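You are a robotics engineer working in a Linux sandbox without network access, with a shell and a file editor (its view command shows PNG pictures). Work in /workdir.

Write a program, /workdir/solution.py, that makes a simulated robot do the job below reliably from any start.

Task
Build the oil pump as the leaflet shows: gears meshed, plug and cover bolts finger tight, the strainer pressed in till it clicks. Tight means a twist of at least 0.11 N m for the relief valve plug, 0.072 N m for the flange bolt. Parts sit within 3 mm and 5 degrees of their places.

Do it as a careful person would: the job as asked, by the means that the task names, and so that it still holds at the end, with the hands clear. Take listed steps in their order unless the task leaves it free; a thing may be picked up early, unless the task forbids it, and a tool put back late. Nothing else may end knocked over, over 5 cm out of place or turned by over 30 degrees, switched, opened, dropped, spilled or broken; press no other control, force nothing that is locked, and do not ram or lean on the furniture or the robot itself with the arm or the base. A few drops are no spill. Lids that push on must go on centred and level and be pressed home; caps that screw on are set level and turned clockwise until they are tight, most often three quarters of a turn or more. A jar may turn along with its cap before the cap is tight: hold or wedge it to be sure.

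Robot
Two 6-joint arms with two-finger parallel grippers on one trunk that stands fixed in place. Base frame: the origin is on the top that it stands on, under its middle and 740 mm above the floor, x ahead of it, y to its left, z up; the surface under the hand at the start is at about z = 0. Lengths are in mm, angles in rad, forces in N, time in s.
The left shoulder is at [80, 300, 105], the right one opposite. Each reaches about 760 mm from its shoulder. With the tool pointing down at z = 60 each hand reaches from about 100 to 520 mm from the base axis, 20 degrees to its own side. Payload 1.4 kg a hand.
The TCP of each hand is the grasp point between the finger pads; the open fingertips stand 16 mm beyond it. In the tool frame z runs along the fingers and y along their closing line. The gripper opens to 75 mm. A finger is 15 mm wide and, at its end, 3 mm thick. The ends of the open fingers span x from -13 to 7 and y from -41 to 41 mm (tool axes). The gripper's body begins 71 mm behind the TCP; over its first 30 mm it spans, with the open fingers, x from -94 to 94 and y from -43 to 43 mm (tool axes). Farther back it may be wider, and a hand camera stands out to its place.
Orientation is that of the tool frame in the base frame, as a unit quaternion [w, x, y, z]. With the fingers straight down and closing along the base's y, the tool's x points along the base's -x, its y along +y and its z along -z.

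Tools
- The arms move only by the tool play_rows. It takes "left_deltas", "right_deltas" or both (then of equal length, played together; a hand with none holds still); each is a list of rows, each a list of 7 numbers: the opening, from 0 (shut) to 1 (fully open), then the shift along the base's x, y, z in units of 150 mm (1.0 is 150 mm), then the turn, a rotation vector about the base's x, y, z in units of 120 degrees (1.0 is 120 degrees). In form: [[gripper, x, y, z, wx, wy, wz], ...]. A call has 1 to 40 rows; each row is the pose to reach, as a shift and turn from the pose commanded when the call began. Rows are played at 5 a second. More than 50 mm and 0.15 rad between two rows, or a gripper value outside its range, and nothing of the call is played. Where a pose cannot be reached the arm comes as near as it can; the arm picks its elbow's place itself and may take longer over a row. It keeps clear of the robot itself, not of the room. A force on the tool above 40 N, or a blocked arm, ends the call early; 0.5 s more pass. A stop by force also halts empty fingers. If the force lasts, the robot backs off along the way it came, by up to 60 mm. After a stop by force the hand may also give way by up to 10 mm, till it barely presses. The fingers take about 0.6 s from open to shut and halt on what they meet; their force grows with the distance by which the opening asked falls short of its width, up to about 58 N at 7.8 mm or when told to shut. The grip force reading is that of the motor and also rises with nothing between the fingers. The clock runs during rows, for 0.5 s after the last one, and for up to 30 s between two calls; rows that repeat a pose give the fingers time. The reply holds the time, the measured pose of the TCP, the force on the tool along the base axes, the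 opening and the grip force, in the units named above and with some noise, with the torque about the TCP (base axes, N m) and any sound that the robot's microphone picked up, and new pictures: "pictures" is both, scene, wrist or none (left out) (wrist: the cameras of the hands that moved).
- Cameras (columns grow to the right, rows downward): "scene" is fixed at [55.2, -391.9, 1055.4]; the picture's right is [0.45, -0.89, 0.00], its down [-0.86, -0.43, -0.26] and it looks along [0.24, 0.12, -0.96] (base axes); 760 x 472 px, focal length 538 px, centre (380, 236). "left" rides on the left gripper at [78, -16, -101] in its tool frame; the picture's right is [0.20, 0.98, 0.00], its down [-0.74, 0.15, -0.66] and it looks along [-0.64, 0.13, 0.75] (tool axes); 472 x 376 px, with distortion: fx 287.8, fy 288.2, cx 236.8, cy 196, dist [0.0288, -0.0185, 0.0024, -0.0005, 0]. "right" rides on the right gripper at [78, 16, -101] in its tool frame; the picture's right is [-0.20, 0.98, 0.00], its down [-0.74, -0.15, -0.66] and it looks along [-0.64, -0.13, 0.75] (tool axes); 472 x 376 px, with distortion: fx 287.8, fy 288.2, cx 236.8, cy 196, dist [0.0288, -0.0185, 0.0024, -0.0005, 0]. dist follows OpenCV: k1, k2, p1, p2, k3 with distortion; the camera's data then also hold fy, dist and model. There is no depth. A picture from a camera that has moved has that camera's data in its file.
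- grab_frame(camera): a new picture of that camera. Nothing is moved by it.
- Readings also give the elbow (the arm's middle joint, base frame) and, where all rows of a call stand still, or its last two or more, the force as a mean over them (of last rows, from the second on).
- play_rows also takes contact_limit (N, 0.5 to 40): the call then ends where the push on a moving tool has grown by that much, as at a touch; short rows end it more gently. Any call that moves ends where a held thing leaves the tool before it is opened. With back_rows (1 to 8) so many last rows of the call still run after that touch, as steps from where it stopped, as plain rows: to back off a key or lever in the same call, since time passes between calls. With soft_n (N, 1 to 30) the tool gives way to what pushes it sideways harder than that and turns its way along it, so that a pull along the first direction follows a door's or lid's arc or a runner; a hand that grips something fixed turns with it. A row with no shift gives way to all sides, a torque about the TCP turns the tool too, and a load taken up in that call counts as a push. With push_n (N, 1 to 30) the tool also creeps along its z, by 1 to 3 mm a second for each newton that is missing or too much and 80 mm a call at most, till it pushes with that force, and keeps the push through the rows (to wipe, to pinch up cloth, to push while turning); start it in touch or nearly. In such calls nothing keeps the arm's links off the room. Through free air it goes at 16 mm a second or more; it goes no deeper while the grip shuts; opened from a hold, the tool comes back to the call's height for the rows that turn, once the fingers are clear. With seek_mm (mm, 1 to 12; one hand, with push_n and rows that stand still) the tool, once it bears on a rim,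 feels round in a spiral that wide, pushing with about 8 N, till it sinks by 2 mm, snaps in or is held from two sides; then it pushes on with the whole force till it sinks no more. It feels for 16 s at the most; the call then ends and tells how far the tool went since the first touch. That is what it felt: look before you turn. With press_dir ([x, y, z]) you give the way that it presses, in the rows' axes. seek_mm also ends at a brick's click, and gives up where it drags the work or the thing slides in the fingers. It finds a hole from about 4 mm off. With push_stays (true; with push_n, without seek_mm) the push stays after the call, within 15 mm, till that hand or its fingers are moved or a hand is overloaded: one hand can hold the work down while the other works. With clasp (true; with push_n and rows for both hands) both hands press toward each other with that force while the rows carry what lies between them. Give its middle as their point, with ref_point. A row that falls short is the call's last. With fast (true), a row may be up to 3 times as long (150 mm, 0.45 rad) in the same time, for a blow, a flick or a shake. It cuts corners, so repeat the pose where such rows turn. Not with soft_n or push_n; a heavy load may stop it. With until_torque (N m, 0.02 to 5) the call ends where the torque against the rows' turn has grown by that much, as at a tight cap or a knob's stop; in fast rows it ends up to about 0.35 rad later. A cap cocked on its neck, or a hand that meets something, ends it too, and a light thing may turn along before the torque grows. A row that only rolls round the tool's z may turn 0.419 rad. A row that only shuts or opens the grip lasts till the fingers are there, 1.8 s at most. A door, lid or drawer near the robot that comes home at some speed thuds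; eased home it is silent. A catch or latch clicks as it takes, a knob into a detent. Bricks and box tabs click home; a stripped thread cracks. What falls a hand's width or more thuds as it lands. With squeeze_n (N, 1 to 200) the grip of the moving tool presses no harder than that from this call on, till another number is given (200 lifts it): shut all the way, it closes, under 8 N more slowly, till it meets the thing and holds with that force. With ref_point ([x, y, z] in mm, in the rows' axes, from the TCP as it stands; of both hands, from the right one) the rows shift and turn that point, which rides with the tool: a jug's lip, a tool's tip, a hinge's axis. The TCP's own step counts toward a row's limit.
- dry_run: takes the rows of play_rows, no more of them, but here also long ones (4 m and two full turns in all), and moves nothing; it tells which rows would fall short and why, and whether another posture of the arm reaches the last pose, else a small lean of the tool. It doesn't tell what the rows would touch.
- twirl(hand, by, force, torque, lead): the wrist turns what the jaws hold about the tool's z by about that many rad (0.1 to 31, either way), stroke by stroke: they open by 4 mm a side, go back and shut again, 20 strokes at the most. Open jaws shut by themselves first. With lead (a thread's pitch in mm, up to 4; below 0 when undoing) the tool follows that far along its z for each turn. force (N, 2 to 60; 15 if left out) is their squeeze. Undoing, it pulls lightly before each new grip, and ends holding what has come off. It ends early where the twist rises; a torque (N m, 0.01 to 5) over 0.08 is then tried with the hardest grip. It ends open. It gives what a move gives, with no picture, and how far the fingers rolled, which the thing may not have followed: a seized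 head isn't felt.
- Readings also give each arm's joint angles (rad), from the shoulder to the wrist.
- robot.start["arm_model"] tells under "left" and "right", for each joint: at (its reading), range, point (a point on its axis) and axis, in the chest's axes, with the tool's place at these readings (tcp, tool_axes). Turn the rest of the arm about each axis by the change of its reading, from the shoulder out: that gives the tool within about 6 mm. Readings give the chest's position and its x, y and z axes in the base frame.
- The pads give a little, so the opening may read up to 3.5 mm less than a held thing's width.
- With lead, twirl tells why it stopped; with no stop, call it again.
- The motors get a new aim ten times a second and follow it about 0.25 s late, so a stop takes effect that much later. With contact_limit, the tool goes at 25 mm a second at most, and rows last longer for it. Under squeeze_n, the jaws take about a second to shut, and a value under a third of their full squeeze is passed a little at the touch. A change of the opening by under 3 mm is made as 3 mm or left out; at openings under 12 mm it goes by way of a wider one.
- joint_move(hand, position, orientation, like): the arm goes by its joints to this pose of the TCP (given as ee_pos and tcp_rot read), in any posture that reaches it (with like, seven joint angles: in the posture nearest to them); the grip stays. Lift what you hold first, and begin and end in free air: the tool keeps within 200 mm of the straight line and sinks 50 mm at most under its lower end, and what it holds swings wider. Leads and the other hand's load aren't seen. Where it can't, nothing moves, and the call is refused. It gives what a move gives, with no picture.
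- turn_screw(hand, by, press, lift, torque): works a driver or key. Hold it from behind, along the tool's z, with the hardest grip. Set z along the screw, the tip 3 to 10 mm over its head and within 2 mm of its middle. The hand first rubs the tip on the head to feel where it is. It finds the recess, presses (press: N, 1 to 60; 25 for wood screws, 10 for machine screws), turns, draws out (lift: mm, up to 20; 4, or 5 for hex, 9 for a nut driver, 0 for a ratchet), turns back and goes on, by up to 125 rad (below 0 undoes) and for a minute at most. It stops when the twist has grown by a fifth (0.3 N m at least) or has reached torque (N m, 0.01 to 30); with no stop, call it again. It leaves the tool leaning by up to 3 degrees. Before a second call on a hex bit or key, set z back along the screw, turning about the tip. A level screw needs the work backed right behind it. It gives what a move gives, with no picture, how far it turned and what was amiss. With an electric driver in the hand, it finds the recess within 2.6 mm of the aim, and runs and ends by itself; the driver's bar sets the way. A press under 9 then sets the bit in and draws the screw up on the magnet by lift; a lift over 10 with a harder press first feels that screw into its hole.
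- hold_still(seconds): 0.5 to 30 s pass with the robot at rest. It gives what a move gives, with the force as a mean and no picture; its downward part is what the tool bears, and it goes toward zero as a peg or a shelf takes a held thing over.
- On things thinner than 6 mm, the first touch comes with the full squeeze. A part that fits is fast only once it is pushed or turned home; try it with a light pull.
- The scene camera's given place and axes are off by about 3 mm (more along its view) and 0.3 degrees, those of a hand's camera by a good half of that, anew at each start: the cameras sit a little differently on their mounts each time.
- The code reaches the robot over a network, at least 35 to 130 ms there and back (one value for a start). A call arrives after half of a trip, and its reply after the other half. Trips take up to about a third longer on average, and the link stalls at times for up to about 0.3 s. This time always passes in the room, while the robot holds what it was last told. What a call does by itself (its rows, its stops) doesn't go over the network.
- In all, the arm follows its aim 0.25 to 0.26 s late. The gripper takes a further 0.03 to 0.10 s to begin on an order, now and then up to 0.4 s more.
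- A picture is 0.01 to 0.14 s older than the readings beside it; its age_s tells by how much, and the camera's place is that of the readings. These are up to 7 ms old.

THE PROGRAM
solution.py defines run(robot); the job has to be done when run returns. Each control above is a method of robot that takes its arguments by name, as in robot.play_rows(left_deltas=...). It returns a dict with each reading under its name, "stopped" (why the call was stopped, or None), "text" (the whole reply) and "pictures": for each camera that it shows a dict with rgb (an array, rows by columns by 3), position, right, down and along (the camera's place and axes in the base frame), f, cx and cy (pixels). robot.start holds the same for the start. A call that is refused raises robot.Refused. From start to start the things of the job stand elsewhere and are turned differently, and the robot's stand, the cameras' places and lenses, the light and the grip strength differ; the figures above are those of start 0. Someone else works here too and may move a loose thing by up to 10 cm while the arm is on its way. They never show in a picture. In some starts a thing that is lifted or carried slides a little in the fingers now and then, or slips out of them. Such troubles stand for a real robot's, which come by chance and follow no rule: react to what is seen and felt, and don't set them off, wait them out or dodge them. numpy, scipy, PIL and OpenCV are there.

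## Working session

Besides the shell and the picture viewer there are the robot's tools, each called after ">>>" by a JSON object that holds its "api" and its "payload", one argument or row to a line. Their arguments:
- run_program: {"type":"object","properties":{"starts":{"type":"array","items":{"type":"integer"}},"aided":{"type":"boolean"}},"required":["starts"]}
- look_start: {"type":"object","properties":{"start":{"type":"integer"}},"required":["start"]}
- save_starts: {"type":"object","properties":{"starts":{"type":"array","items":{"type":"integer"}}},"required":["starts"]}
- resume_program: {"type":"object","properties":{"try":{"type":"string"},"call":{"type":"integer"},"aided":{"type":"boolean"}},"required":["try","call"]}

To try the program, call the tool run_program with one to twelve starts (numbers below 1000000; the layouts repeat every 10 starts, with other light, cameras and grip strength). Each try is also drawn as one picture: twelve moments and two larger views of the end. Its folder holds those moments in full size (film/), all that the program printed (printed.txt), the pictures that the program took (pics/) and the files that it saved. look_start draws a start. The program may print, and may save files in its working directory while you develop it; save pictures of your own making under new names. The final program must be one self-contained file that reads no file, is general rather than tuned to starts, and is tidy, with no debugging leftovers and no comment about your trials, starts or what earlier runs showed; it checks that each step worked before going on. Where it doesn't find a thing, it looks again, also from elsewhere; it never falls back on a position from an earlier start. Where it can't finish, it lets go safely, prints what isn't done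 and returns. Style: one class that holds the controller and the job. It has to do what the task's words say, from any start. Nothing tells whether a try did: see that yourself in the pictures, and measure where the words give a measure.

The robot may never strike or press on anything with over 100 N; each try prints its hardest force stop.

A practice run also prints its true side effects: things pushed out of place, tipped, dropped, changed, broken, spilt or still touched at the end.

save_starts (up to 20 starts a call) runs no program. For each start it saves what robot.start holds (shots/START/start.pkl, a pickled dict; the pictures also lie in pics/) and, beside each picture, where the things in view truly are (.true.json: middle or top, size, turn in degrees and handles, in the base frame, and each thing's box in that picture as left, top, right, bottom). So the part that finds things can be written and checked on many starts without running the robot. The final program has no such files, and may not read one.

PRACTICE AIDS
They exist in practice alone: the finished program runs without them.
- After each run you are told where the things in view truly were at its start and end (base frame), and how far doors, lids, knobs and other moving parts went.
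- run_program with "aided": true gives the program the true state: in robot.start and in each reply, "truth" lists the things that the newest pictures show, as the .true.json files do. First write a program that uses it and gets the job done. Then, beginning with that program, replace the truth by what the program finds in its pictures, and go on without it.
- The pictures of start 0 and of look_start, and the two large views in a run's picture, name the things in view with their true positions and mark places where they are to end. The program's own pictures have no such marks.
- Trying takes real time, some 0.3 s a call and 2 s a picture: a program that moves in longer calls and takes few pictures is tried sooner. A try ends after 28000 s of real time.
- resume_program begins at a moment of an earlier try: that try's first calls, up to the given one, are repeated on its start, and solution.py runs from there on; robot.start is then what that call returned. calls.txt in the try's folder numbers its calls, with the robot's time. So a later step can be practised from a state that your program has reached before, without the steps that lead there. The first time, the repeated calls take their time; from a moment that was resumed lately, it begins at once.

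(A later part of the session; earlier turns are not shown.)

```bash
cd /workdir/dev; cat m2_vision.py
```

```text
# ---------------------------------------------------------------- matching shapes to pictures

def develop(picture, white=None):
    """A picture with its lens, its colours and a field of its edges' directions."""
    rgb = cv2.GaussianBlur(picture["rgb"].astype(np.float32), (0, 0), 0.7)
    logs = np.log(cv2.GaussianBlur(rgb, (0, 0), 0.7) + 1)
    colours = logs[..., [0, 2]] - logs[..., [1, 1]]
    if white is None:
        white = np.median(colours[225:265, 365:400], axis=(0, 1))
    return {"rgb": rgb, "colours": colours - white, "white": white, "field": edge_field(rgb), "blurred": {},
            "focal": np.array([picture["f"], picture.get("fy", picture["f"])]),
            "centre": np.array([picture["cx"], picture["cy"]]), "dist": picture.get("dist", np.zeros(5))}


def contrast(step, around):
    """Size of a step in red, green and blue against the light around it, a change of hue counting more."""
    step = step / (around + 12)
    grey = step.mean(-1, keepdims=True)
    return grey + 2.2 * (step - grey)


def edge_field(rgb):
    """Twice the direction of the edge normals as a vector, of length near 1 at clear edges."""
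    gx, gy = (contrast(cv2.Sobel(rgb, cv2.CV_32F, a, 1 - a) / 8, rgb) for a in (1, 0))
    field = np.dstack([(gx * gx - gy * gy).sum(-1), 2 * (gx * gy).sum(-1)])
    return field / ((gx * gx + gy * gy).sum(-1, keepdims=True) + 0.06 ** 2)


def project(view, points):
    xy = points[..., :2] / np.maximum(points[..., 2:], 1.0)
    x, y = np.moveaxis(np.clip(xy, -1.3, 1.3), -1, 0)
    k1, k2, p1, p2 = view["dist"][:4]
    r2 = x * x + y * y
    radial = r2 * (k1 + k2 * r2)
    bent = np.stack([x * radial + 2 * p1 * x * y + p2 * (r2 + 2 * x * x),
                     y * radial + p1 * (r2 + 2 * y * y) + 2 * p2 * x * y], -1)
    return (xy + bent) * view["focal"] + view["centre"]


def in_picture(view, pixels, margin=3):
    size = np.array(view["rgb"].shape[1::-1])
    return ((pixels > margin) & (pixels < size - 1 - margin)).all(-1)


def read(image, pixels):
    """Interpolated values of a many-channel image."""
    at = [pixels[..., 1], pixels[..., 0]]
    return np.stack([map_coordinates(image[..., k], at, order=1, mode="nearest") for k in range(image.shape[2])], -1)


def hidden(points, model, where, grow):
    """Which points (camera axes) lie behind the solids of a shape, these grown by a margin."""
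    if not len(model["faces"]):
        return np.zeros(len(points), bool)
    back = inv(where)
    start = carry(back, points)
    normals, offsets = model["faces"][:, :3].T, model["faces"][:, 3] - grow
    height = start @ normals + offsets
    slope = (back[:3, 3] - start) @ normals + 1e-9
    crossing = -height / slope
    enter = np.maximum.reduceat(np.where(slope < 0, crossing, 0), model["firsts"], axis=1)
    leave = np.minimum.reduceat(np.where(slope > 0, crossing, 1), model["firsts"], axis=1)
    return (enter < leave).any(1)


def unhidden(view, screens):
    """A mask of the pixels that show none of the screens."""
    mask = np.ones(view["rgb"].shape[:2], np.float32)
    for model, where in screens:
        for corners in model["solids"]:
            placed = carry(where, corners)
            cv2.fillConvexPoly(mask, cv2.convexHull(project(view, placed).astype(np.int32)), float(placed[:, 2].max() < 0))
    return cv2.erode(mask, np.ones((5, 5)))


def showing(view, model, where, screens):
    """The edge points of a shape that the camera sees past the shape itself and past the screens."""
    points, along = [model["points"]], [model["along"]]
    for (low, high), radius in model["sides"]:
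        axis = (high - low) / norm(high - low)
        toward = inv(where)[:3, 3] - low
        toward -= axis * (toward @ axis)
        near = min(radius / norm(toward), 1.0)
        toward /= norm(toward)
        for side in (1, -1):
            out = radius * (near * toward + side * np.sqrt(1 - near ** 2) * np.cross(axis, toward))
            line = stroke([low + out, high + out], 1.5 if radius < 12 else 3, 2)
            points.append(line["points"])
            along.append(line["along"])
    points, along = np.concatenate(points), np.concatenate(along)
    placed = carry(where, points)
    keep = np.flatnonzero(in_picture(view, project(view, placed)) & (placed[:, 2] > 20))
    for screen, at, grow in [(model, where, -0.35)] + [(screen, at, 0.6) for screen, at in screens]:
        keep = keep[~hidden(placed[keep], screen, at, grow)]
    return points[keep], along[keep]


def edge_normals(view, where, points, along):
    pixels = project(view, carry(where, points))
    step = project(view, carry(where, points + 0.1 * along)) - pixels
    return pixels, step[..., ::-1] * [-1, 1] / (norm(step, axis=-1, keepdims=True) + 1e-9)


def agreement(field, normals):
    nx, ny = normals[..., 0], normals[..., 1]
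    return field[..., 0] * (nx * nx - ny * ny) + field[..., 1] * 2 * nx * ny


def likeness(colours, wanted):
    spread = 0.075 + 0.25 * norm(np.asarray(wanted) - BENCH, axis=-1)
    return np.exp(-0.5 * (norm(colours - wanted, axis=-1) / spread) ** 2)


def rate(view, model, where, poses, screens, blur=1.0):
    """How well a shape's edges agree with the picture at each of many poses near a given one."""
    points, along = showing(view, model, where, screens)
    if len(points) < 8:
        return np.zeros(len(poses))
    some = slice(None, None, 1 + len(points) // 260)
    field = view["blurred"].get(blur)
    if field is None:
        field = view["blurred"][blur] = cv2.GaussianBlur(view["field"], (0, 0), blur)
    scores = []
    for batch in np.array_split(poses, 1 + len(poses) // 500):
        pixels, normals = edge_normals(view, batch, points[some], along[some])
        scores.append((agreement(read(field, pixels), normals) * in_picture(view, pixels)).mean(1))
    return np.concatenate(scores)


def nearest_edges(view, pixels, normals, reach):
    """For each point, the distance along its normal to the likeliest edge, and that edge's weight."""
    steps = np.arange(-reach - 1, reach + 1.1, 0.5)
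    line = pixels[:, None] + steps[:, None] * normals[:, None]
    beside = 0.6 * normals[:, None, ::-1] * [-1, 1]
    profile = (read(view["rgb"], line + beside) + read(view["rgb"], line - beside)) / 2
    slope = profile[:, 2:] - profile[:, :-2]
    size = norm(contrast(slope, profile.mean(1, keepdims=True)), axis=-1)
    before, peak, after = size[:, :-2], size[:, 1:-1], size[:, 2:]
    steps = steps[2:-2]
    facing = np.clip(0.4 + agreement(read(view["field"], line[:, 2:-2]), normals[:, None]), 0, 1)
    weight = facing * peak ** 2 / (peak ** 2 + 0.07 ** 2) * ((peak >= before) & (peak > after))
    best = np.arange(len(pixels)), np.argmax(weight * peak ** 0.3 * np.exp(-1.2 * (steps / reach) ** 2), axis=1)
    finer = 0.25 * (before - after)[best] / np.minimum((before - 2 * peak + after)[best], -1e-9)
    return steps[best[1]] + np.clip(finer, -0.5, 0.5), weight[best]


def refine(view, model, where, screens, prior, spread, reaches=(4, 3, 2, 1.5, 1.5)):
    """Fits a shape's pose (camera axes) to the picture's edges.

    The pose is held to `prior` with the standard deviations `spread`, in the prior's own axes.
    Returns the pose, the share of the edge points that found an edge, and their number.
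    """
    six, spread = twist(inv(prior) @ where), np.asarray(spread, float)
    probes = np.r_[np.zeros((1, 6)), np.diag([1e-2] * 3 + [1e-4] * 3)]
    for reach in reaches:
        points, along = showing(view, model, prior @ nudge(six), screens)
        if len(points) < 8:
            return where, 0.0, 0
        pixels, normals = edge_normals(view, prior @ nudge(six + probes), points, along)
        slopes = ((pixels[1:] - pixels[0]) * normals[0]).sum(-1).T / probes[1:].sum(1)
        gaps, weights = nearest_edges(view, pixels[0], normals[0], reach)
        step = np.zeros(6)
        for _ in range(4):
            trust = weights / (1 + ((gaps - slopes @ step) / (0.3 * reach)) ** 2) / 0.6 ** 2
            step = np.linalg.solve(slopes.T * trust @ slopes + np.diag(spread ** -2),
                                   slopes.T * trust @ gaps - six / spread ** 2)
        six = six + step
    share = np.mean(np.minimum(2 * weights, 1) * (abs(gaps - slopes @ step) < 0.8))
    return prior @ nudge(six), share, len(points)


def sweep(views, model, centre, reach, cell, turns):
    """Seeks a shape standing on the bench anywhere within `reach` of `centre`.

    Each view brings its camera's pose and a mask of the pixels that count.
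    Returns the best few (score, pose), best first.
    """
    size = norm(np.r_[model["points"], model["spots"]][:, :2], axis=1).max()
    half, pad = int(reach / cell), int(size / cell) + 2
    axis = np.arange(-half - pad, half + pad + 1) * cell
    ground = np.stack(np.meshgrid(centre[0] + axis, centre[1] + axis), -1)
    levels, maps = {}, {}

    def seen_at(z):
        if z not in levels:
            field, colours, weight = 0.0, 0.0, 1e-3
            for view in views:
                points = carry(inv(view["camera"]), np.dstack([ground, np.full(ground.shape[:2], z)]))
                pixels = project(view, points).astype(np.float32)
                rgb, tint, free = (cv2.remap(view[key], pixels, None, cv2.INTER_LINEAR)
                                   for key in ("rgb", "colours", "free"))
                near = cv2.erode(free, np.ones((3, 3)))[..., None] * (300 / np.maximum(points[..., 2:], 100)) ** 2
                field, colours, weight = field + near * edge_field(rgb), colours + near * tint, weight + near
            levels[z] = cv2.GaussianBlur(field / weight, (0, 0), 0.8), colours / weight, weight[..., 0] > 0.01
        return levels[z]

    def response(z, kind):
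        if (z, kind) not in maps:
            field, colours, known = seen_at(z)
            if isinstance(kind, tuple):
                value = likeness(colours, kind) - 0.3
            else:
                value = agreement(field, np.array([-np.sin(kind * np.pi / 8), np.cos(kind * np.pi / 8)]))
            maps[z, kind] = (value * known).astype(np.float32)
        return maps[z, kind]

    lying = np.flatnonzero(abs(model["along"][:, 2]) < 0.1)
    lying = lying[~hidden(model["points"][lying] - [0, 0, 1e4], model, pose([0, 0, -1e4]), -0.35)]
    lying = lying[::1 + len(lying) // 170]
    places = np.r_[model["points"][lying], model["spots"]]
    weights = np.r_[np.full(len(lying), 1 / len(lying)), np.full(len(model["spots"]), 0.6 / len(model["spots"]))]
    heights = 4.0 * np.round(places[:, 2] / 4)
    best = np.full((2 * half + 1,) * 2, -1.0, np.float32)
    best_turn = np.zeros(best.shape)
    for turn in turns:
        cells = np.round(carry(flat(0, 0, 0, turn), places)[:, :2] / cell).astype(int) + pad
        ways = np.round((np.arctan2(*model["along"][lying, 1::-1].T) + turn) * 8 / np.pi).astype(int) % 8
        score = np.zeros_like(best)
        for (i, j), z, kind, weight in zip(cells, heights, list(ways) + list(map(tuple, model["colours"])), weights):
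            cv2.scaleAdd(response(z, kind)[j:j + len(best), i:i + len(best)], weight, score, score)
        best_turn[score > best] = turn
        best = np.maximum(best, score)
    found = []
    for _ in range(4):
        j, i = np.unravel_index(best.argmax(), best.shape)
        found.append((float(best[j, i]), flat(*ground[j + pad, i + pad], 0, best_turn[j, i])))
        cv2.circle(best, (int(i), int(j)), int(20 / cell), -1.0, -1)
    return found


def clearance(centres, radii, model, most=60.0):
    """Distance of balls from a shape's solids, up to `most`; below zero inside them."""
    corners, radii = np.concatenate(model["solids"]), np.broadcast_to(radii, centres.shape[:-1])
    near = (np.maximum(corners.min(0) - centres, centres - corners.max(0)).max(-1) - radii < most)
    faces, gaps = model["faces"].astype(np.float32), np.full(near.shape, most)
    if near.any():
        batches = np.array_split(centres[near].astype(np.float32), 1 + near.sum() // 4000)
        found = [np.maximum.reduceat(batch @ faces[:, :3].T + faces[:, 3], model["firsts"], axis=1).min(1) for batch in batches]
        gaps[near] = np.minimum(np.concatenate(found) - radii[near], most)
    return gaps
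```

```bash
cd /workdir/dev; cat m3_arm.py m4_job.py
```

```text
# ---------------------------------------------------------------- the arm

JOINTS = [0, 1, 3, 4, 5, 6]
LEVER = np.array([1, 1, 1, 200, 200, 200.0])


def chain_of(start, hand):
    model, chest = start["arm_model"][hand], np.array(start["chest position"])
    axes = np.array(model["axis"])[JOINTS]
    low, high = np.array(model["range"])[JOINTS].T
    return {"at": np.array(model["at"])[JOINTS], "low": low + 0.03, "high": high - 0.03,
            "points": np.array(model["point"])[JOINTS] + chest, "axes": axes / norm(axes, axis=1)[:, None],
            "tool": frame(model["tcp"] + chest, model["tool_axes"])}


def forward(chain, angles):
    """The tool's pose(s) at joint angles, their Jacobians and the joints' places."""
    angles = np.asarray(angles, float)
    link, points, axes = pose(np.zeros(angles.shape[:-1] + (3,))), [], []
    for k, (point, axis) in enumerate(zip(chain["points"], chain["axes"])):
        points.append(link[..., :3, :3] @ point + link[..., :3, 3])
        axes.append(link[..., :3, :3] @ axis)
        link = link @ pose(point, axis * (angles[..., k, None] - chain["at"][k])) @ pose(-point)
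    tool, points, axes = link @ chain["tool"], np.stack(points, -2), np.stack(axes, -2)
    columns = np.concatenate([np.cross(axes, tool[..., None, :3, 3] - points), axes], -1)
    return tool, np.swapaxes(columns, -1, -2), points


def difference(goal, now):
    """Shift and turn, in base axes, from pose(s) to pose(s)."""
    return np.concatenate([goal[..., :3, 3] - now[..., :3, 3], twist(goal @ inv(now))[..., 3:]], -1)


def inverse(chain, goals, seed, offsets=0.0, lever=LEVER):
    """Joint readings that bring the tool to the goal(s), or as near as they can, and by how much they miss."""
    angles = np.broadcast_to(seed, goals.shape[:-2] + (6,))
    for _ in range(30):
        tool, jacobian, _ = forward(chain, angles + offsets)
        error, rows = difference(goals, tool) * lever, np.swapaxes(jacobian, -1, -2) * lever
        if abs(error).max() < 0.01:
            break
        damping = (30 + 30 * norm(error, axis=-1))[..., None, None] * np.eye(6)
        for _ in range(2):
            step = np.linalg.solve(rows @ np.swapaxes(rows, -1, -2) + damping, rows @ error[..., None])[..., 0]
            rows = rows * np.where(step > 0, angles < chain["high"], angles > chain["low"])[..., None]
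        step /= np.maximum(1, abs(step).max(-1, keepdims=True) / 0.4)
        angles = np.clip(angles + step, chain["low"], chain["high"])
    return angles, norm(error, axis=-1)


def heading(yaw, lean=0.0):
    """Tool orientation(s): fingers down, the camera behind them as seen along `yaw`, leaning out that way."""
    yaw, lean = np.broadcast_arrays(yaw, lean)
    return flat(0, 0, 0, yaw) @ pose(turn=np.stack([0 * lean, np.pi - lean, 0 * lean], -1))

# ---------------------------------------------------------------- grips

# For each part: its width in the fingers, how high the fingertips come on it, the turn that leaves it the same,
# and the tilts (degrees) at which it can rest on a level top.
GRIPS = {"spindle": (12, 33, 0, (0, 90)), "drive gear": (40.2, 42, PITCH, (62, 90, 180)),
         "idler gear": (40.2, 15, PITCH, (0, 90)), "plunger": (15.7, 13, 0, (0, 90)), "spring": (13.7, 15, 0, (0, 90)),
         "plug": (22, 11, np.pi / 3, (0, 70, 90, 180)), "dowel": (10, 11, 0, (0, 90)), "cover": (28, 10, 2 * np.pi, (0,)),
         "bolt": (13, 20.4, np.pi / 3, (74, 104, 180)), "strainer": (57, 58, 0, (71, 90, 180))}
LEANS = rad(np.r_[-150:-50:10, -50:-24:5, -18, -12, -6, 0, 7, 14, 20:51:5, 60:151:10])
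TIP, PAD = (2.5, 0, 16), np.array([2.0, 0, 12.5])
HOPELESS = 400


def corners_of(kind):
    return np.concatenate([piece["corners"] for piece in bulk(PARTS[kind])])


def grip_axis(kind):
    return np.array([*(BOSS if kind == "cover" else (0, 0)), GRIPS[kind][1]])


def grips_on(kind, turns):
    """Tool poses that hold a part, in its own axes, by lean and turn; the last two leans take it by its ends.

    Also gives for each lean the width held, and how ill it suits the work on the pump.
    """
    tall, tips = corners_of(kind)[:, 2].max(), np.array([(FRONT, 16), *FINGER[:2, 1::-1]]) - PAD[::2]
    lifts = np.minimum((np.c_[np.sin(LEANS), np.cos(LEANS)] @ tips.T).max(1), 5.8)
    grips = np.r_[flat(0, 0, GRIPS[kind][1] + lifts) @ heading(0, LEANS), pose([0, 0, tall / 2], np.outer([1, -1], [np.pi / 2, 0, 0]))]
    faults = 14 * abs(LEANS) + 100 * np.maximum(abs(LEANS) - rad(40), 0) + 3 * (LEANS < 0) + HOPELESS * (abs(LEANS) > 1)
    return (flat(*grip_axis(kind)[:2], 0, turns) @ (grips @ pose(-PAD))[:, None],
            np.r_[[GRIPS[kind][0]] * len(LEANS), tall, tall][:, None], np.r_[faults, HOPELESS, HOPELESS][:, None])


def resting(kind, tilt):
    """The pose of a part that rests, tilted so far, with its middle over the origin."""
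    turn = pose(turn=[0, rad(tilt), 0]) @ flat(0, 0, 0, GRIPS[kind][2] / 2 if tilt % 180 else 0)
    corners = carry(turn, corners_of(kind))
    return pose(-np.r_[(corners.min(0) + corners.max(0))[:2] / 2, corners[:, 2].min()]) @ turn


# ---------------------------------------------------------------- the job

ROW_UNITS = np.array([150, 150, 150] + [rad(120)] * 3)
ROCKING = np.array([-0.016, -0.024, -0.008])
CONVINCING = 0.5
# How far a thing may be from where it is thought: before calibration, standing on the bench, just after a look.
UNSURE, ON_BENCH, STEADY = [30, 30, 15, 0.06, 0.06, 0.2], [15, 15, 3, 0.013, 0.013, 0.3], [1.5, 1.5, 0.8, 0.005, 0.005, 0.02]
# The same for a part: firm in the fingers, after it has slid in them, and in its hole.
HELD, SLID, SOCKETED = [1.0, 0.6, 0.25, 0.008, 0.02, 0.05], [1.5, 0.6, 1.0, 0.015, 0.1, 0.05], [0.3, 0.3, 0.2, 0.003, 0.003, 1]
# Rounds of views over the bench: the hand's distance from the base, its height, its lean and its bearings.
ROUNDS = [(240, 190, 14, (-14, 14, 42)), (310, 190, 20, (-20, 10, 40, 62)), (150, 160, 0, (60, 30)),
          (190, 150, -8, (-30, 0, 30, 60, 80)), (400, 170, 25, (-25, -5, 15)), (280, 130, 5, (75, 50, 25, 0, -25))]
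# The leaflet's steps: the part, its axis on the pump, and the height of its foot at the hole's mouth, when let go and at home.
STEPS = ([("spindle", IDLER_AXIS, FLOOR, 37, 28), ("drive gear", DRIVE_AXIS, FLOOR, 33, 18), ("idler gear", IDLER_AXIS, DECK, 60, FLOOR),
          ("plunger", TOWER, DECK, 62, 15), ("spring", TOWER, DECK, 60, 37), ("plug", TOWER, DECK, DECK, 64)]
         + [("dowel", at, DECK, 64, 60) for at in DOWEL_HOLES] + [("cover", (0, 0), DECK + 8, DECK, DECK)]
         + [("bolt", at, DECK + LID, DECK, 64) for at in BOLT_HOLES] + [("strainer", BOSS, DECK + BOSS_TOP, 86, 84)])
# For each thread: its pitch, and the twist above friction (N m) that it is brought to.
THREADS = {"plug": (1.5, 0.25), "bolt": (1.25, 0.33)}
# Where a part is aimed beside its hole, one try after the other.
FEELING = [(0, 0), (0, 0), (-1.5, 0), (1.5, 0), (0, 1.3), (0, -1.3), (-3, 0), (3, 0)]


def need(condition, trouble):
    if not condition:
        raise RuntimeError(trouble)


class PumpBuilder:
    """Moves the right arm, keeps track of every thing and works through the leaflet.

    A stand is whatever carries parts: the pump, a block, the hand, or the spot under a loose part.
    Each part notes the stand that it is on (None if it is lost) and its pose there.
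    """

    def __init__(self, robot):
        self.robot, self.state = robot, robot.start
        self.chain = chain_of(robot.start, "right")
        self.hub = self.chain["points"][0, :2]
        self.body = shape(MAST + [prism(disc(66, *self.hub * [1, side], 16), 0, 165) for side in (1, -1)])
        picture = robot.start["pictures"]["right"]
        self.mount = inv(self.reading()) @ frame(picture["position"], [picture[k] for k in ("right", "down", "along")])
        self.offsets, self.bench, self.white, self.view = np.zeros(6), 0.0, None, None
        self.aim, self.doubt, self.opening, self.clicked = self.angles(), 0.5, 75.0, False
        self.stands = {}
        self.parts = [{"kind": kind, "on": block, "at": pose(place)} for block in STOCK for kind, place, _ in STOCK[block]]
        self.parts += [{"kind": kind, "on": kind, "at": pose()} for kind in ("idler gear", "cover")]

    # ------------------------------------------------------------ where the arm is and can be

    def reading(self):
        return pose(self.state["right_ee_pos"], Rotation.from_quat(np.roll(self.state["right_tcp_rot"], -1)).as_rotvec())

    def angles(self):
        return inverse(self.chain, self.reading(), np.array(self.state["right_joint angles"])[JOINTS])[0]

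    def width(self):
        return self.state["right_gripper_width"]

    def tool_at(self, angles):
        """Where the tool truly is at these joint readings."""
        return forward(self.chain, angles + self.offsets)[0]

    def tool(self):
        return self.tool_at(self.angles())

    def bearing(self, where):
        return np.arctan2(where[..., 1, 3] - self.hub[1], where[..., 0, 3] - self.hub[0])

    def solve(self, goals):
        """Joint readings for true tool pose(s), and by how much they miss."""
        seed = np.tile(self.chain["at"] * [0, 1, 1, 1, 1, 0], goals.shape[:-2] + (1,))
        seed[..., 0] = self.bearing(goals)
        return inverse(self.chain, goals, seed, self.offsets)

    def gaps(self, centres, radii):
        """How far balls stay from the bench, the robot's own body and every known thing."""
        gaps = np.minimum(centres[..., 2] - radii - self.bench, clearance(centres, radii, self.body))
        for stand, where in self.stands.items():
            if self.pieces(stand):
                wary = 8 if stand == "leaflet" else 0
                gaps = np.minimum(gaps, clearance(carry(inv(where), centres), radii + wary, shape(bulk(self.pieces(stand)))))
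        return gaps

    def room(self, angles, widths, load=True):
        """How far the hand, its load and the forearm stay from everything at these joint readings."""
        tools, _, joints = forward(self.chain, angles + self.offsets)
        spread = np.broadcast_to(widths, angles.shape[:-1])[..., None, None] * HAND[:, 4:] * tools[..., None, :3, 1]
        forearm = joints[..., 2:3, :] + np.array([[0.5], [0.75], [1.0]]) * (joints[..., 3:4, :] - joints[..., 2:3, :])
        held = np.concatenate([np.zeros((0, 3))] + [piece["corners"][::3] for piece in bulk(self.pieces("hand")) if load])
        centres = np.concatenate([carry(tools, HAND[:, :3]) + spread, forearm, joints[..., 4:, :], carry(tools, held)], -2)
        return self.gaps(centres, np.r_[HAND[:, 3], [50] * 5, np.zeros(len(held))]).min(-1)

    def strain(self, goals, widths, above):
        """How awkward each tool pose is, together with the pose some way above it."""
        widths, total = np.broadcast_to(widths, goals.shape[:-2]), np.zeros(goals.shape[:-2])
        total[(goals[..., 2, 2] > -0.5) | (widths > 75)] = HOPELESS
        for poses in (goals, pose([0, 0, above]) @ goals):
            left = total < HOPELESS
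            if left.any():
                angles, miss = self.solve(poses[left])
                margin = np.minimum(angles - self.chain["low"], self.chain["high"] - angles).min(1)
                total[left] += (40 * miss + 150 * np.maximum(0.1 - margin, 0) + 1.2 * abs(angles[:, 5])
                                + 7 * np.maximum(0.9 - angles[:, 2], 0))
                angles, left = angles[total[left] < HOPELESS], total < HOPELESS
                room = self.room(angles, widths[left], False)
                total[left] += 25 * np.maximum(-room - 1.5, 0) + np.maximum(1 - room, 0)
        return np.minimum(total, HOPELESS)

    # ------------------------------------------------------------ moving

    def play(self, path, opening=None, look=False, **limits):
        """Runs through joint readings, five a second. Tells whether nothing stopped it."""
        self.opening = self.opening if opening is None else float(np.clip(opening, 0, 75))
        path = np.r_[path, [path[-1]] * 2] if look else path
        for first in range(0, len(path), 40):
            some = path[first:first + 40]
            steps = difference(forward(self.chain, some)[0], forward(self.chain, self.aim)[0]) / ROW_UNITS
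            pictures = "wrist" if look and first + 40 >= len(path) else "none"
            self.state = self.robot.play_rows(right_deltas=[[self.opening / 75] + row for row in steps.tolist()],
                                              pictures=pictures, **limits)
            self.aim = some[-1]
            self.clicked |= "snap" in str(self.state.get("heard"))
            stopped = self.state["stopped"] or "out of reach" in self.state["text"]
            if stopped:
                self.aim, self.doubt = self.angles(), 0.9
                break
        if look:
            self.take_in((self.state["pictures"] or self.robot.grab_frame(camera="right")["pictures"])["right"])
        for part in self.parts:
            if part["on"] == "hand" and (self.width() < 0.6 * part["width"] or "left the tool" in str(stopped)):
                part.update(on=None, at=self.where(part))
                need(False, f"the {part['kind']} has left the fingers")
        return not stopped

    def grip(self, opening, **options):
        self.play(self.aim[None], opening, **options)

    def pace(self, way, stride=44):
        """Rows that go smoothly through closely spaced joint readings."""
        tools = forward(self.chain, way)[0]
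        steps = difference(tools[1:], tools[:-1])
        ticks = np.r_[0, np.cumsum(np.max([norm(steps[:, :3], axis=1) / stride, norm(steps[:, 3:], axis=1) / 0.13,
                                           abs(np.diff(way, axis=0)).max(1) / 0.16], axis=0))]
        at = ticks[-1] * (1 - np.cos(np.linspace(0, np.pi, 3 + int(ticks[-1] * np.pi / 2))[1:])) / 2
        return np.stack([np.interp(at, ticks, joint) for joint in way.T], 1)

    def lifted(self, angles, lifts):
        """Joint readings with the tool so much higher; it leans if it has to."""
        goals = flat(0, 0, lifts) @ self.tool_at(angles)
        return inverse(self.chain, goals, angles, self.offsets, LEVER * [1, 1, 1, 0.2, 0.2, 0.2])[0]

    def travel(self, goal, opening=None, **options):
        """Moves to a tool pose, no higher over whatever is in the way than it has to."""
        change, width = self.solve(goal)[0] - self.aim, max(self.opening, opening or 0)
        count = 5 + int(norm(difference(goal, self.tool_at(self.aim)) * LEVER) / 18)
        even, lifts, best = np.linspace(0, 1, count), np.r_[0:60:10, 60:181:15], np.inf
        for swing in (even, even ** 3, 1 - (1 - even) ** 3):
            level = self.aim + np.c_[swing, np.tile(even[:, None], 5)] * change
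            room = self.room(self.lifted(level, lifts[:, None]), width)
            heights = lifts[(lifts[:, None] + 8 * np.maximum(16 - room, 0) + 30 * np.maximum(-room, 0)).argmin(0)]
            along = np.r_[0, np.cumsum(norm(np.diff(self.tool_at(level)[:, :3, 3], axis=0), axis=1))]
            heights = (heights - 0.6 * abs(along - along[:, None])).max(1)
            heights = np.minimum(np.maximum.accumulate(heights), np.maximum.accumulate(heights[::-1])[::-1])
            legs = np.linspace(0, 1, 5)[:-1]
            way = self.lifted(np.r_[[level[0]] * 4, level, [level[-1]] * 4], np.r_[legs * heights[0], heights, legs[::-1] * heights[-1]])
            cost = heights.max() + 10 * np.maximum(12 - self.room(way[4:-4], width), 0).sum()
            if cost < best - 20:
                best, path = cost, way
            if best < 100:
                break
        need(self.play(self.pace(path, 30 if self.pieces("hand") else 44), opening, **options), "the hand met something")

    def line(self, goal, step):
        """Tool poses on the straight way to a goal."""
        start = self.tool_at(self.aim)
        change = difference(goal, start)
        shares = np.linspace(0, 1, 2 + int(norm(change * LEVER) / step))[1:, None]
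        return pose(start[:3, 3] + shares * change[:3], shares * change[3:]) @ pose(-start[:3, 3]) @ start

    def steer(self, goals, pivot, rocking, **options):
        """Follows tool poses while rocking about a point on the tool, which keeps the joints from sticking."""
        sizes = np.broadcast_to(rocking, len(goals)) * (-1) ** np.arange(len(goals))
        turns = np.outer(sizes, carry(flat(0, 0, 0, self.bearing(goals[0])), [ROCKING])[0])
        points = carry(goals, [pivot])[:, 0]
        return self.play(self.solve(pose(points, turns) @ pose(-points) @ goals)[0], **options)

    def glide(self, goals, pivot=TIP, **options):
        """Follows tool poses through free air, comes to rest at the last and learns how far the arm trails."""
        rocking = np.r_[np.full(len(goals), 0.7), np.linspace(1.5, 0, 9)]
        need(self.steer(np.r_[goals, [goals[-1]] * 9], pivot, rocking, **options), "the hand met something")
        need(self.tool()[2, 3] < goals[-1, 2, 3] + 4 or self.state["right_force"][2] < 14, "the hand rests on something")
        self.aim = self.aim + self.doubt * (self.angles() - self.aim)
        self.doubt = max(0.2, self.doubt / 2)

    def settle(self, goal, within=np.inf, pivot=TIP, step=5, **options):
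        """Goes straight to a pose, again and again while the tool rests too far from it."""
        for again in range(6):
            self.glide(self.line(goal, step), pivot, **options)
            if norm(difference(self.tool(), goal)[:3]) < within * (1 + again / 8):
                break

    def rise(self, height, step=7, rocking=0, **options):
        return self.steer(self.line(pose([0, 0, height]) @ self.tool_at(self.aim), step), TIP, rocking, **options)

    def park_left(self):
        """Draws the idle hand back beside its own base."""
        base = chain_of(self.robot.start, "left")["points"][0]
        shift = (base + [150, 90, 0] - self.state["left_ee_pos"]) * [1, 1, 0]
        rows = [[1.0, *(shift * share / 150).tolist(), 0.0, 0.0, 0.0] for share in np.linspace(0, 1, 13)[1:]]
        self.state = self.robot.play_rows(left_deltas=rows, pictures="none")

    # ------------------------------------------------------------ seeing

    def take_in(self, picture):
        self.view = develop(picture, self.white)
        self.white = self.view["white"]
        self.view.update(angles=self.angles(), width=self.width())

    def camera(self, view):
        return self.tool_at(view["angles"]) @ self.mount

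    def where(self, part):
        return (self.tool() if part["on"] == "hand" else self.stands[part["on"]]) @ part["at"]

    def pieces(self, stand, but=None):
        """A stand with the parts that it carries."""
        parts = [part for part in self.parts if part["on"] == stand]
        own = list(STANDS.get(stand, []))
        if stand == "pump" and not any(part["kind"] == "cover" for part in parts):
            own += OPEN_DECK
        return own + [piece for part in parts if part is not but for piece in moved(PARTS[part["kind"]], part["at"])]

    def screens(self, view, but=None):
        """What may hide things in a view: the gripper, its load and the known stands."""
        hand, back = gripper(view["width"]) + (self.pieces("hand") if but != "hand" else []), inv(self.camera(view))
        return [(shape(bulk(hand)), inv(self.mount))] + [(shape(bulk(self.pieces(stand))), back @ where)
                                                        for stand, where in self.stands.items() if stand != but and self.pieces(stand)]

    def match(self, view, stand, guess, slack, spread, but=None):
        """The pose of a stand in one view, sought `slack` mm around a guess, and how well it shows."""
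        doubtful = bulk(moved(PARTS[but["kind"]], but["at"])) if but else []
        model, screens, camera = shape(self.pieces(stand, but) + doubtful), self.screens(view, stand), self.camera(view)
        prior = start = inv(camera) @ guess
        size = max(norm(model["points"][:, :2], axis=1).max(), 2 * slack)
        while slack > 1:
            steps, pixels = np.linspace(-slack, slack, 9), slack / 4 * view["focal"][0] / norm(prior[:3, 3])
            poses = start @ flat(*grid(steps, steps, steps[1::3] / 2, steps[1:-1] / size).T)
            start = poses[rate(view, model, start, poses, screens, max(0.6 * pixels, 0.8)).argmax()]
            slack /= 4
        fit, share, count = refine(view, model, start, screens, prior, spread)
        return camera @ fit, share * min(1, count / (60 if stand in STANDS else 30))

    def see(self, stand, slack=0, but=None):
        """Brings a stand's pose up to date from the newest picture. Tells whether it shows there."""
        guess, spread, best = self.stands[stand], ON_BENCH if slack else STEADY, CONVINCING
        guess = flat(*guess[:3, 3], yaw_of(guess)) if slack else guess
        for reach in (slack, 16) if slack else (1.5, 5):
            where, share = self.match(self.view, stand, guess, reach, spread, but)
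            if share > best:
                best, self.stands[stand] = share, where
            self.note("see", stand, share, difference(where, guess))
            if best > 0.62:
                break
        return best > CONVINCING

    def see_part(self, part, spread, shifts=((0, 0, 0, 0, 0, 0),), least=0.0):
        """Fits one part's pose on its stand, from the likeliest of some shifts about the point where it is gripped.

        Tells how well it shows; the pose is kept only if that is above `least`.
        """
        view, stand, middle = self.view, part["on"], pose(grip_axis(part["kind"]))
        base = inv(self.mount) if stand == "hand" else inv(self.camera(view)) @ self.stands[stand]
        others = bulk(self.pieces(stand, part))
        screens = self.screens(view, stand) + ([(shape(others), base)] if others else [])
        model, prior = shape(moved(PARTS[part["kind"]], inv(middle))), base @ part["at"] @ middle
        poses = prior @ nudge(shifts)
        start = poses[(rate(view, model, prior, poses, screens) - 0.004 * norm(np.array(shifts)[:, :3], axis=1)).argmax()]
        fit, share, count = refine(view, model, start, screens, prior, spread, (3, 2, 1.5, 1.5))
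        share *= min(1, count / 20)
        if share > least:
            part["at"] = inv(base) @ fit @ inv(middle)
        self.note("part", part["kind"], share, twist(inv(prior) @ fit), count)
        return share

    def note(self, *what):
        pass

    def look_at(self, place, spot=(10, 0, 75), away=None):
        """Takes a picture with a place at some spot before the fingers, if so told from another side than `away`."""
        rolls, leans = grid(rad([0, -35, 35, -70, 70]), rad([-10, 0, 10, 20, 30, 40, 50])).T
        yaws = self.bearing(pose(place)) + rolls
        goals = pose(place) @ heading(yaws, leans) @ pose(-np.array(spot))
        costs = self.strain(goals, 75, 5) + 8 * abs(leans) + (0 if away is None else 20 * (abs(wrap(yaws - away)) < 0.9))
        self.travel(goals[costs.argmin()], 75, look=True)
        return yaws[costs.argmin()]

    def look_around(self, radius, height, lean, bearings):
        views = []
        for bearing in rad(bearings):
            place = self.hub + radius * np.array([np.cos(bearing), np.sin(bearing)])
            self.travel(pose([*place, height]) @ heading(bearing, rad(lean)), 75, look=True)
            views.append(self.view)
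        return views

    # ------------------------------------------------------------ getting to know the bench

    def find(self, stand, views, centre=(380, -180), reach=420, spread=ON_BENCH):
        """Seeks an upright stand anywhere in some views. Tells whether it is now known."""
        self.stands.pop(stand, None)
        for view in views:
            view["camera"] = pose([0, 0, -self.bench]) @ self.camera(view)
            view["free"] = unhidden(view, self.screens(view))
        model = shape(self.pieces(stand))
        size = norm(model["points"][:, :2], axis=1).max()
        cell = 1.5 if size < 30 else 2.5
        turns = np.arange(0, PITCH if stand == "idler gear" else 2 * np.pi, max(1.3 * cell / size, 0.04))
        best = CONVINCING
        for _, guess in sweep(views, model, centre, reach, cell, turns):
            guess = pose([0, 0, self.bench]) @ guess
            seen = [len(showing(v, model, inv(self.camera(v)) @ guess, self.screens(v, stand))[0])
                    / norm((inv(self.camera(v)) @ guess)[:3, 3]) for v in views]
            where, share = self.match(views[np.argmax(seen)], stand, guess, 6, spread)
            if share > best:
                best, self.stands[stand] = share, where
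        self.note("found", stand, best, self.stands.get(stand, pose())[:3, 3])
        return best > CONVINCING

    def seek(self, stand):
        """Looks all over the bench for a stand whose place is not known."""
        need(any(self.find(stand, self.look_around(*way)) for way in ROUNDS), f"the {stand} is not to be seen")

    def fit_mount(self, views):
        """Finds the camera's true place from the outline of the open fingers."""
        model, given, places = shape(gripper(views[0]["width"])), inv(self.mount), []
        poses = given @ pose(grid(*[np.arange(-9, 9.1, 1.5)] * 3))
        start = poses[sum(rate(view, model, given, poses, []) for view in views[:3]).argmax()]
        for view in views:
            places.append(inv(refine(view, model, start, [], given, [5, 5, 5, 1e-5, 1e-5, 1e-5])[0])[:3, 3])
        self.mount[:3, 3] = np.median(places, axis=0)

    def fit_joints(self, view, sightings):
        """Adds the pump in a view to the sightings, and finds the joints' offsets from all of them."""
        def misses(x):
            pumps = forward(self.chain, angles + np.r_[0, x[:5]])[0] @ self.mount @ seen @ pose([0, 0, DECK])
            return np.r_[(difference(pumps, flat(*x[5:]) @ pose([0, 0, DECK])) * LEVER).ravel(), x[:5] / 0.04, x[7] / 8]

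        pump = self.stands["pump"]
        where, share = self.match(view, "pump", pump, 24, UNSURE)
        if share > 0.7 and len(showing(view, shape(OPEN_DECK), inv(self.camera(view)) @ where, self.screens(view, "pump"))[0]) > 130:
            sightings.append((view["angles"], inv(self.camera(view)) @ where))
            angles, seen = map(np.array, zip(*sightings))
            x = least_squares(misses, np.r_[self.offsets[1:], pump[:3, 3], yaw_of(pump)], loss="soft_l1", x_scale="jac").x
            self.offsets, self.bench, self.stands["pump"] = np.r_[0, x[:5]], x[7], flat(*x[5:])

    def survey(self):
        """Calibrates the camera and the joints on the pump, and finds everything else."""
        views, sightings = self.look_around(*ROUNDS[0]), []
        self.fit_mount(views)
        more = (view for way in ROUNDS[1:] for view in self.look_around(*way))
        need(any(self.find("pump", [view], spread=UNSURE) for view in itertools.chain(views[::-1], more)), "the pump is not to be seen")
        pump = self.stands["pump"]
        for roll, lean in ((0, 25), (50, 25), (70, 0), (0, 5), (-70, 0), (-50, 25)):
            yaw = self.bearing(pump) + rad(roll)
            self.travel(flat(*pump[:2, 3], 130, yaw) @ pose([25, 0, 0]) @ heading(0, rad(lean)), look=True)
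            self.fit_joints(self.view, sightings)
        views += self.look_around(*ROUNDS[1]) + self.look_around(*ROUNDS[2])
        for view in views:
            self.fit_joints(view, sightings)
        self.note("calibrated", len(sightings), np.degrees(self.offsets[1:]), self.bench, self.mount[:3, 3])
        need(len(sightings) > 3, "the pump does not show well enough")
        for stand in ("bolt block", "parts block", "leaflet", "cover", "idler gear"):
            self.find(stand, views)
```

```bash
cd /workdir/dev; cat m5_run.py m6_screw.py m7_all.py; cat build.sh
```

```text
    # ------------------------------------------------------------ taking a part

    def turns_of(self, part):
        """The turns about its axis by which a part can be gripped; a loose hexagon turns itself in the fingers."""
        period = GRIPS[part["kind"]][2]
        fixed = period == PITCH or (period == np.pi / 3 and part["on"] != part["kind"])
        return np.arange(0, 2 * np.pi - 0.01, period if fixed else rad(15))

    def stations(self, kind):
        """Poses in which a part can be set down on a free spot of the bench, to be gripped anew."""
        radii, bearings = grid([270, 310, 350], rad(np.arange(-30, 71, 8))).T
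        spots = np.c_[self.hub + radii[:, None] * np.c_[np.cos(bearings), np.sin(bearings)], np.full(len(radii), self.bench)]
        around = spots[:, None] + level(np.r_[disc(45, corners=8), disc(95, corners=12), [(0, 0)]], 15)
        spot = spots[(self.gaps(around, 0) * np.r_[[3] * 8, [1] * 12, 9]).sum(1).argmax()]
        if kind in ("cover", "idler gear"):
            return flat(*spot, yaw_of(self.stands["pump"]))[None]
        return flat(*spot, self.bearing(pose(spot)) + rad(np.arange(0, 360, 30))) @ resting(kind, GRIPS[kind][3][-2 if kind in THREADS or kind in ("strainer", "drive gear") else -1])

    def plan_grip(self, part, seat):
        """The best grip on a part, its width, and where the part has to be set down on its way, if anywhere."""
        def either(costs):
            return costs if kind == "cover" else costs.min(-1, keepdims=True)

        kind = part["kind"]
        grips, widths, faults = grips_on(kind, self.turns_of(part))
        here = self.strain(self.where(part) @ grips, widths + 12 if kind != "strainer" else widths + 10, 25)
        there = faults + either(self.strain(self.stands["pump"] @ seat @ grips, widths + 6, 22))
        costs, station = here + there, None
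        if part["on"] == kind and costs.min() > 24:
            stations = self.stations(kind)
            stops = either(self.strain(stations[:, None, None] @ grips, widths + 10, 15))
            onward = (stops + there).min((1, 2))
            onward = np.minimum(onward, 15 + ((stops[:, None] + stops).min((2, 3)) + onward).min(1))
            detours = 15 + here + stops + onward[:, None, None]
            if detours.min() < costs.min():
                costs, station = detours[detours.min((1, 2)).argmin()], stations[detours.min((1, 2)).argmin()]
        lean, turn = np.unravel_index(costs.argmin(), costs.shape)
        self.note("grip", kind, np.degrees(np.r_[LEANS, 9, 9][lean]), turn, costs.min(), here[lean, turn], station is not None)
        need(costs.min() < HOPELESS, f"the {kind} is out of reach")
        return grips[lean, turn], widths[lean, 0], station

    def see_source(self, part, slack):
        """Measures a part that is to be taken. Tells whether it is where it was."""
        if not self.see(part["on"], slack):
            return False
        period = GRIPS[part["kind"]][2]
        if part["on"] in STOCK and period:
            self.see_part(part, SOCKETED, grid([0], [0], [0], [0], [0], np.linspace(-period / 2, period / 2, 13)))
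        return True

    def come_over(self, part, seat):
        """Brings the open hand above a part, following its stand if that has been moved."""
        stand = part["on"]
        for _ in range(4):
            if stand not in self.stands:
                self.seek(stand)
            self.look_at(carry(self.where(part), [grip_axis(part["kind"])])[0])
            if self.see_source(part, 12):
                return
            self.note("MOVED", stand)
            if stand == part["kind"] and (stand not in ("cover", "idler gear") or tilt_of(part["at"]) > 0.1):
                part.update(on=None, at=self.where(part))
                break
            need(stand != "pump", "the pump is not to be seen")
            self.find(stand, [self.view], self.stands[stand][:2, 3], 130)
        need(False, f"the {stand} is not where it was")

    def take(self, part, seat):
        """Picks a part up. Returns where it has to be set down to be gripped anew, if anywhere."""
        kind, stand = part["kind"], part["on"]
        self.come_over(part, seat)
        grip, width, station = self.plan_grip(part, seat)
        tall = carry(self.where(part), corners_of(kind))[:, 2].max() - carry(self.where(part) @ grip, [TIP])[0, 2]
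        above = pose([0, 0, tall + 7])
        self.travel(above @ self.where(part) @ grip, width + 12)
        self.settle(above @ self.where(part) @ grip, look=True)
        need(self.see_source(part, 4), f"the {stand} has moved")
        if norm(difference(above @ self.where(part) @ grip, self.tool())[:2]) > 3:
            self.settle(above @ self.where(part) @ grip, 2.5)
        self.settle(self.where(part) @ grip, 1.3)
        self.grip(0, look=True)
        self.see(stand)
        self.note("shut", self.width(), self.state["right_finger_force"], twist(inv(self.where(part) @ grip) @ self.tool()))
        need(-4.5 < self.width() - width < (3 if stand == kind else 1), f"the fingers did not shut on the {kind}")
        sunk = max({"pump": DECK + LID, kind: 0}.get(stand, BLOCK_TOP) - part["at"][2, 3], 0)
        at = inv(self.tool()) @ self.where(part)
        if kind != "cover":
            period = GRIPS[kind][2] or 1e-3
            at = at @ flat(0, 0, 0, period * np.round(np.arctan2(-at[1, 0], at[1, 1]) / period))
        part.update(on="hand", at=at, width=self.width(), shows=0.0)
        self.doubt = 0.5
        self.rise(sunk + 6, 3, 0.7)
        self.rise(14, look=True)
        self.see_held(part)
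        return station

    def see_held(self, part):
        """Measures how a part sits in the fingers; it may have slid in them."""
        before, near = part["at"], np.linspace(-2.1, 2.1, 7) if not part["shows"] else [-0.7, 0, 0.7]
        share = self.see_part(part, HELD, grid(near, near, [0], [0], [0], [0]))
        if share < max(0.55, 0.8 * part["shows"]):
            slid = dict(part, at=before)
            swing = inv(before)[:3, 1]
            slides = [np.r_[inv(before)[:3, :3] @ [x, 0, z], angle * swing]
                      for x, z, angle in grid(np.arange(-4, 4.1), [-2, 0, 2, 4, 6], rad(np.arange(-24, 25, 3)))]
            fitted, part["at"] = part["at"], before
            better = self.see_part(part, SLID, slides, share + 0.08)
            if better <= share + 0.08:
                part["at"] = fitted
            self.note("SLID?", share, better)
            share = max(share, better)
        part["shows"] = max(share, (part["shows"] + share) / 2)

    def let_go(self, part, stand, rest):
        opening = self.width() + 9.5
        part.update(on=stand, at=rest)
        self.grip(opening)
        self.doubt = 0.5
        self.rise(32, look=True)

    def set_down(self, part, station):
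        """Lays the held part on the bench."""
        kind = part["kind"]
        station = self.handiest(part, station)
        self.travel(pose([0, 0, 14]) @ station @ inv(part["at"]), look=True)
        self.see_held(part)
        self.settle(pose([0, 0, 8]) @ station @ inv(part["at"]), 2.5)
        self.rise(-11, 1.5, 0.3)
        self.stands[kind] = flat(*station[:2, 3], self.bench)
        self.let_go(part, kind, inv(self.stands[kind]) @ station)
        if kind not in ("cover", "idler gear"):
            part.update(on=None, at=station)

    # ------------------------------------------------------------ fitting a part

    def seat_for(self, kind, axis, height):
        """The pose of a part in its hole; the idler is turned to mesh with the drive gear."""
        drive = next(part for part in self.parts if part["kind"] == "drive gear")
        return flat(*axis, height, PITCH / 2 - yaw_of(drive["at"]) if kind == "idler gear" else 0)

    def handiest(self, part, goal):
        """Of the turns in which the held part fits a place, the one that suits the arm best."""
        goals = goal @ flat(0, 0, 0, np.arange(0, 2 * np.pi - 0.01, GRIPS[part["kind"]][2] if "gear" in part["kind"] or part["kind"] == "cover" else rad(15)))
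        return goals[self.strain(goals @ inv(part["at"]), self.width() + 7, 18).argmin()]

    def over(self, part, seat, height):
        """The tool's pose with the held part some way above a seat."""
        return self.stands["pump"] @ seat @ pose([0, 0, height]) @ inv(part["at"])

    def off(self, part, seat):
        return twist(inv(self.stands["pump"] @ seat) @ self.where(part))

    def hover(self, part, seat):
        for _ in range(3):
            self.settle(self.over(part, seat, 3.5), pivot=part["at"][:3, 3], look=True)
            need(self.see("pump", 3), "the pump is not to be seen")
            self.see_held(part)
            self.note("hover", self.off(part, seat))
            if norm(self.off(part, seat)[:2]) < 1.3:
                break

    def sink(self, part, seat, depth):
        """Rocks the held part down into its hole. Tells how deep it went."""
        line = self.line(self.over(part, seat, -depth), 1.0)
        self.steer(np.r_[line, [line[-1]] * 3], part["at"][:3, 3], np.r_[np.ones(len(line)), 0.7, 0.4, 0], look=True)
        self.see("pump")
        self.note("sunk", depth, self.off(part, seat), self.state["right_force"])
        return -self.off(part, seat)[2]

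    def insert(self, part, seat, depth):
        """Carries the held part to the pump and leads it from the hole's mouth down to a seat. Returns the mouth."""
        kind = part["kind"]
        seat = inv(self.stands["pump"]) @ self.handiest(part, self.stands["pump"] @ seat) @ pose([0, 0, depth])
        self.travel(self.over(part, seat, max(DECK - seat[2, 3], 0) + 14), look=True)
        need(self.see("pump", 8), "the pump is not to be seen")
        self.see_held(part)
        for aside in FEELING:
            self.hover(part, seat)
            aim = seat @ pose([*aside, 0])
            if (depth < 9 or self.sink(part, aim, 6) > 3) and self.sink(part, aim, depth + 2.5 * (kind in THREADS)) > depth - 3:
                return seat
        need(False, f"the {kind} does not go in")

    def press_home(self, part, seat, depth):
        """Pushes the held part on till it clicks."""
        for beyond in (7, 11, 15, 19):
            if not self.clicked:
                self.sink(part, seat, depth + beyond)
        self.steer(self.line(self.over(part, seat, -depth - 1), 2), TIP, 0)

    def shows_colour(self, part, heights):
        """The share of points on a part's axis, at these heights on the pump, that have its colour."""
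        points = carry(inv(self.camera(self.view)) @ self.stands["pump"], [(*part["at"][:2, 3], z) for z in heights])
        colours = read(self.view["colours"], project(self.view, points))
        return np.mean(likeness(colours, shape(PARTS[part["kind"]])["colours"][0]) > 0.3)

    def check_seat(self, part):
        """Makes sure from the newest picture that a part has come to rest where it should."""
        kind, rest = part["kind"], part["at"]
        need(self.see("pump", 4, part), "the pump is not to be seen")
        if kind in ("plunger", "spring"):
            self.note("proud", self.shows_colour(part, range(78, 88)))
            return need(self.shows_colour(part, range(78, 88)) < 0.3, f"the {kind} stands out of the tower")
        reach = min(GRIPS[kind][2] / 2, 0.06 if kind == "cover" else 1)
        near = [-0.7, 0, 0.7]
        share = self.see_part(part, [0.6, 0.6, 1.5, 0.005, 0.005, 0.01 + reach],
                              grid(near, near, [0], [0], [0], np.linspace(-reach, reach, 13 if reach else 1)))
        self.note("seated", share, twist(inv(rest) @ part["at"]))
        need(share > 0.4 and part["at"][2, 3] < rest[2, 3] + 2.5, f"the {kind} is not in its seat")

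    # ------------------------------------------------------------ screwing

    def round_head(self, part, angles):
        """Upright tool pose(s) on a screw's head, turned by angles from the arm's plane."""
        head = self.where(part) @ pose(grip_axis(part["kind"]))
        return pose(head[:3, 3]) @ heading(self.bearing(head) + angles) @ pose([-1.5, 0, -16])

    def roll(self, part):
        """The angle of round_head at which the hand stands."""
        return wrap(yaw_of(self.tool()) + np.pi - self.bearing(self.where(part)))

    def wind_back(self, part):
        """Turns the open fingers back to a pair of flats, measures the head and shuts the fingers on it."""
        def flats(limit):
            return limit - (limit + self.bearing(self.where(part)) - yaw_of(self.where(part))) % (np.pi / 3)

        start, now = flats(rad(100)), self.roll(part)
        self.grip(1.16 * GRIPS[part["kind"]][0] + 9)
        self.glide(self.round_head(part, np.linspace(now, start, 2 + int(abs(start - now) / 0.115))[1:]), look=True)
        self.see("pump", 3, part)
        self.see_part(part, [0.2, 0.2, 1.0, 0.002, 0.002, 1], grid([0], [0], [0], [0], [0], np.linspace(-0.5, 0.5, 13)))
        goal = self.round_head(part, flats(min(start + rad(30), rad(106))))
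        miss = twist(inv(goal) @ self.tool())
        if norm(miss * [0.6, 0.5, 1, 0, 0, 12]) > 1.4:
            self.settle(goal, 1.5, step=20)
        self.grip(0)
        return miss

    def turn_head(self, part, by, step, **limits):
        """Turns the gripped head clockwise. Returns how far it went."""
        before, start = self.roll(part), self.tool_at(self.aim)
        angles = np.r_[np.linspace(0, by, 2 + int(by / step))[1:], by, by]
        axis, lead = self.where(part)[:3, 3], THREADS[part["kind"]][0] / (2 * np.pi)
        self.steer(flat(*axis[:2], axis[2] - lead * angles, -angles) @ pose(-axis) @ start, TIP, 0, **limits)
        turned = before - self.roll(part)
        part["at"] = part["at"] @ flat(0, 0, -lead * turned, -turned)
        return turned

    def stroke_head(self, part, frictions):
        """One stroke of the hand. Tells whether the screw is now tight."""
        end, wanted = rad(-88), THREADS[part["kind"]][1]
        self.turn_head(part, self.roll(part) - end, 0.14, until_torque=0.17)
        if not self.state["stopped"]:
            frictions.append(self.state["right_wrist_torque"][2])
            return False
        width, grown, most = self.width(), 0.0, 0.0
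        while self.roll(part) > end and self.turn_head(part, rad(5 if grown > 0.1 else 12), 0.1) > rad(-3):
            grown = self.state["right_wrist_torque"][2] - np.median(frictions or [0.1])
            most = max(most, grown)
            self.note("twist", grown, self.width())
            if most > wanted or (most > 0.2 and self.width() > width + 0.5):
                return True
        return False

    def tighten(self, part, home, strokes=24):
        """Screws a plug or bolt down, stroke by stroke, till it is tight."""
        kind, frictions, top = part["kind"], [], part["at"][2, 3]
        self.travel(pose([0, 0, 18]) @ self.round_head(part, 0), 1.16 * GRIPS[kind][0] + 9)
        self.settle(self.round_head(part, 0), 2)
        for count in range(strokes):
            miss = self.wind_back(part)
            height, width = part["at"][2, 3], self.width()
            need(count < 6 or height < top - 1.2, f"the {kind} has not caught its thread")
            tight = self.stroke_head(part, frictions)
            self.note("stroke", count, height, width, miss, frictions[-1:], self.state["right_force"])
            if tight and height < home + 2.2:
                self.turn_head(part, rad(-3), 0.1)
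                self.let_go(part, "pump", part["at"])
                return
        self.let_go(part, "pump", part["at"])
        need(strokes < 24, f"the {kind} does not get tight")

    # ------------------------------------------------------------ the whole job

    def place(self, part, axis, mouth, loose, home):
        """Brings a part from wherever it is into its seat."""
        kind = part["kind"]
        seat = self.seat_for(kind, axis, loose)
        for _ in range(5):
            if part["on"] is None:
                self.hunt(part)
            station = None if part["on"] == "hand" else self.take(part, seat)
            if station is None:
                break
            self.set_down(part, station)
        need(part["on"] == "hand", f"no grip on the {kind} suits its seat")
        self.clicked = False
        seat = self.insert(part, seat, mouth - loose)
        if kind == "strainer":
            self.press_home(part, seat, mouth - loose)
        self.let_go(part, "pump", pose([0, 0, (loose if kind in THREADS else home) - mouth]) @ seat)
        need(self.clicked or kind != "strainer", "the strainer does not click")
        self.check_seat(part)

    def fit(self, kind, axis, mouth, loose, home):
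        """One step of the leaflet."""
        part = next(part for part in self.parts if part["kind"] == kind and part["on"] != "pump")
        for again in range(4):
            try:
                self.place(part, axis, mouth, loose, home)
                break
            except RuntimeError as trouble:
                self.note("TROUBLE", trouble)
                need(again < 3 and part["on"] not in ("pump", None), trouble)
                if part["on"] != "hand":
                    self.grip(max(self.width() + 9, self.opening))
                self.rise(30)
        if kind == "bolt":
            cover = next(part for part in self.parts if part["kind"] == "cover")
            self.see("pump", 2, cover)
            self.see_part(cover, [1, 1, 0.3, 0.002, 0.002, 0.05], grid([-0.7, 0, 0.7], [-0.7, 0, 0.7], [0], [0], [0], np.linspace(-0.04, 0.04, 9)))
            self.see("pump")
        if kind in THREADS:
            self.tighten(part, home)

    def build(self):
        self.park_left()
        self.survey()
        for step in STEPS:
            self.fit(*step)
        self.rise(40)


def run(robot):
    PumpBuilder(robot).build()
#!/bin/sh
# usage: build.sh [dev footer files...]
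cd /workdir/dev
if [ $# -eq 0 ]; then cat m[0-9]_*.py | grep -v '^ *self\.note(' | python3 -c "import sys; print(sys.stdin.read().replace('    def note(self, *what):\n        pass\n\n',''),end='')" > ../solution.py
else cat m[0-9]_*.py devlog.py "$@" > ../solution.py; fi
python3 -m py_compile ../solution.py
```

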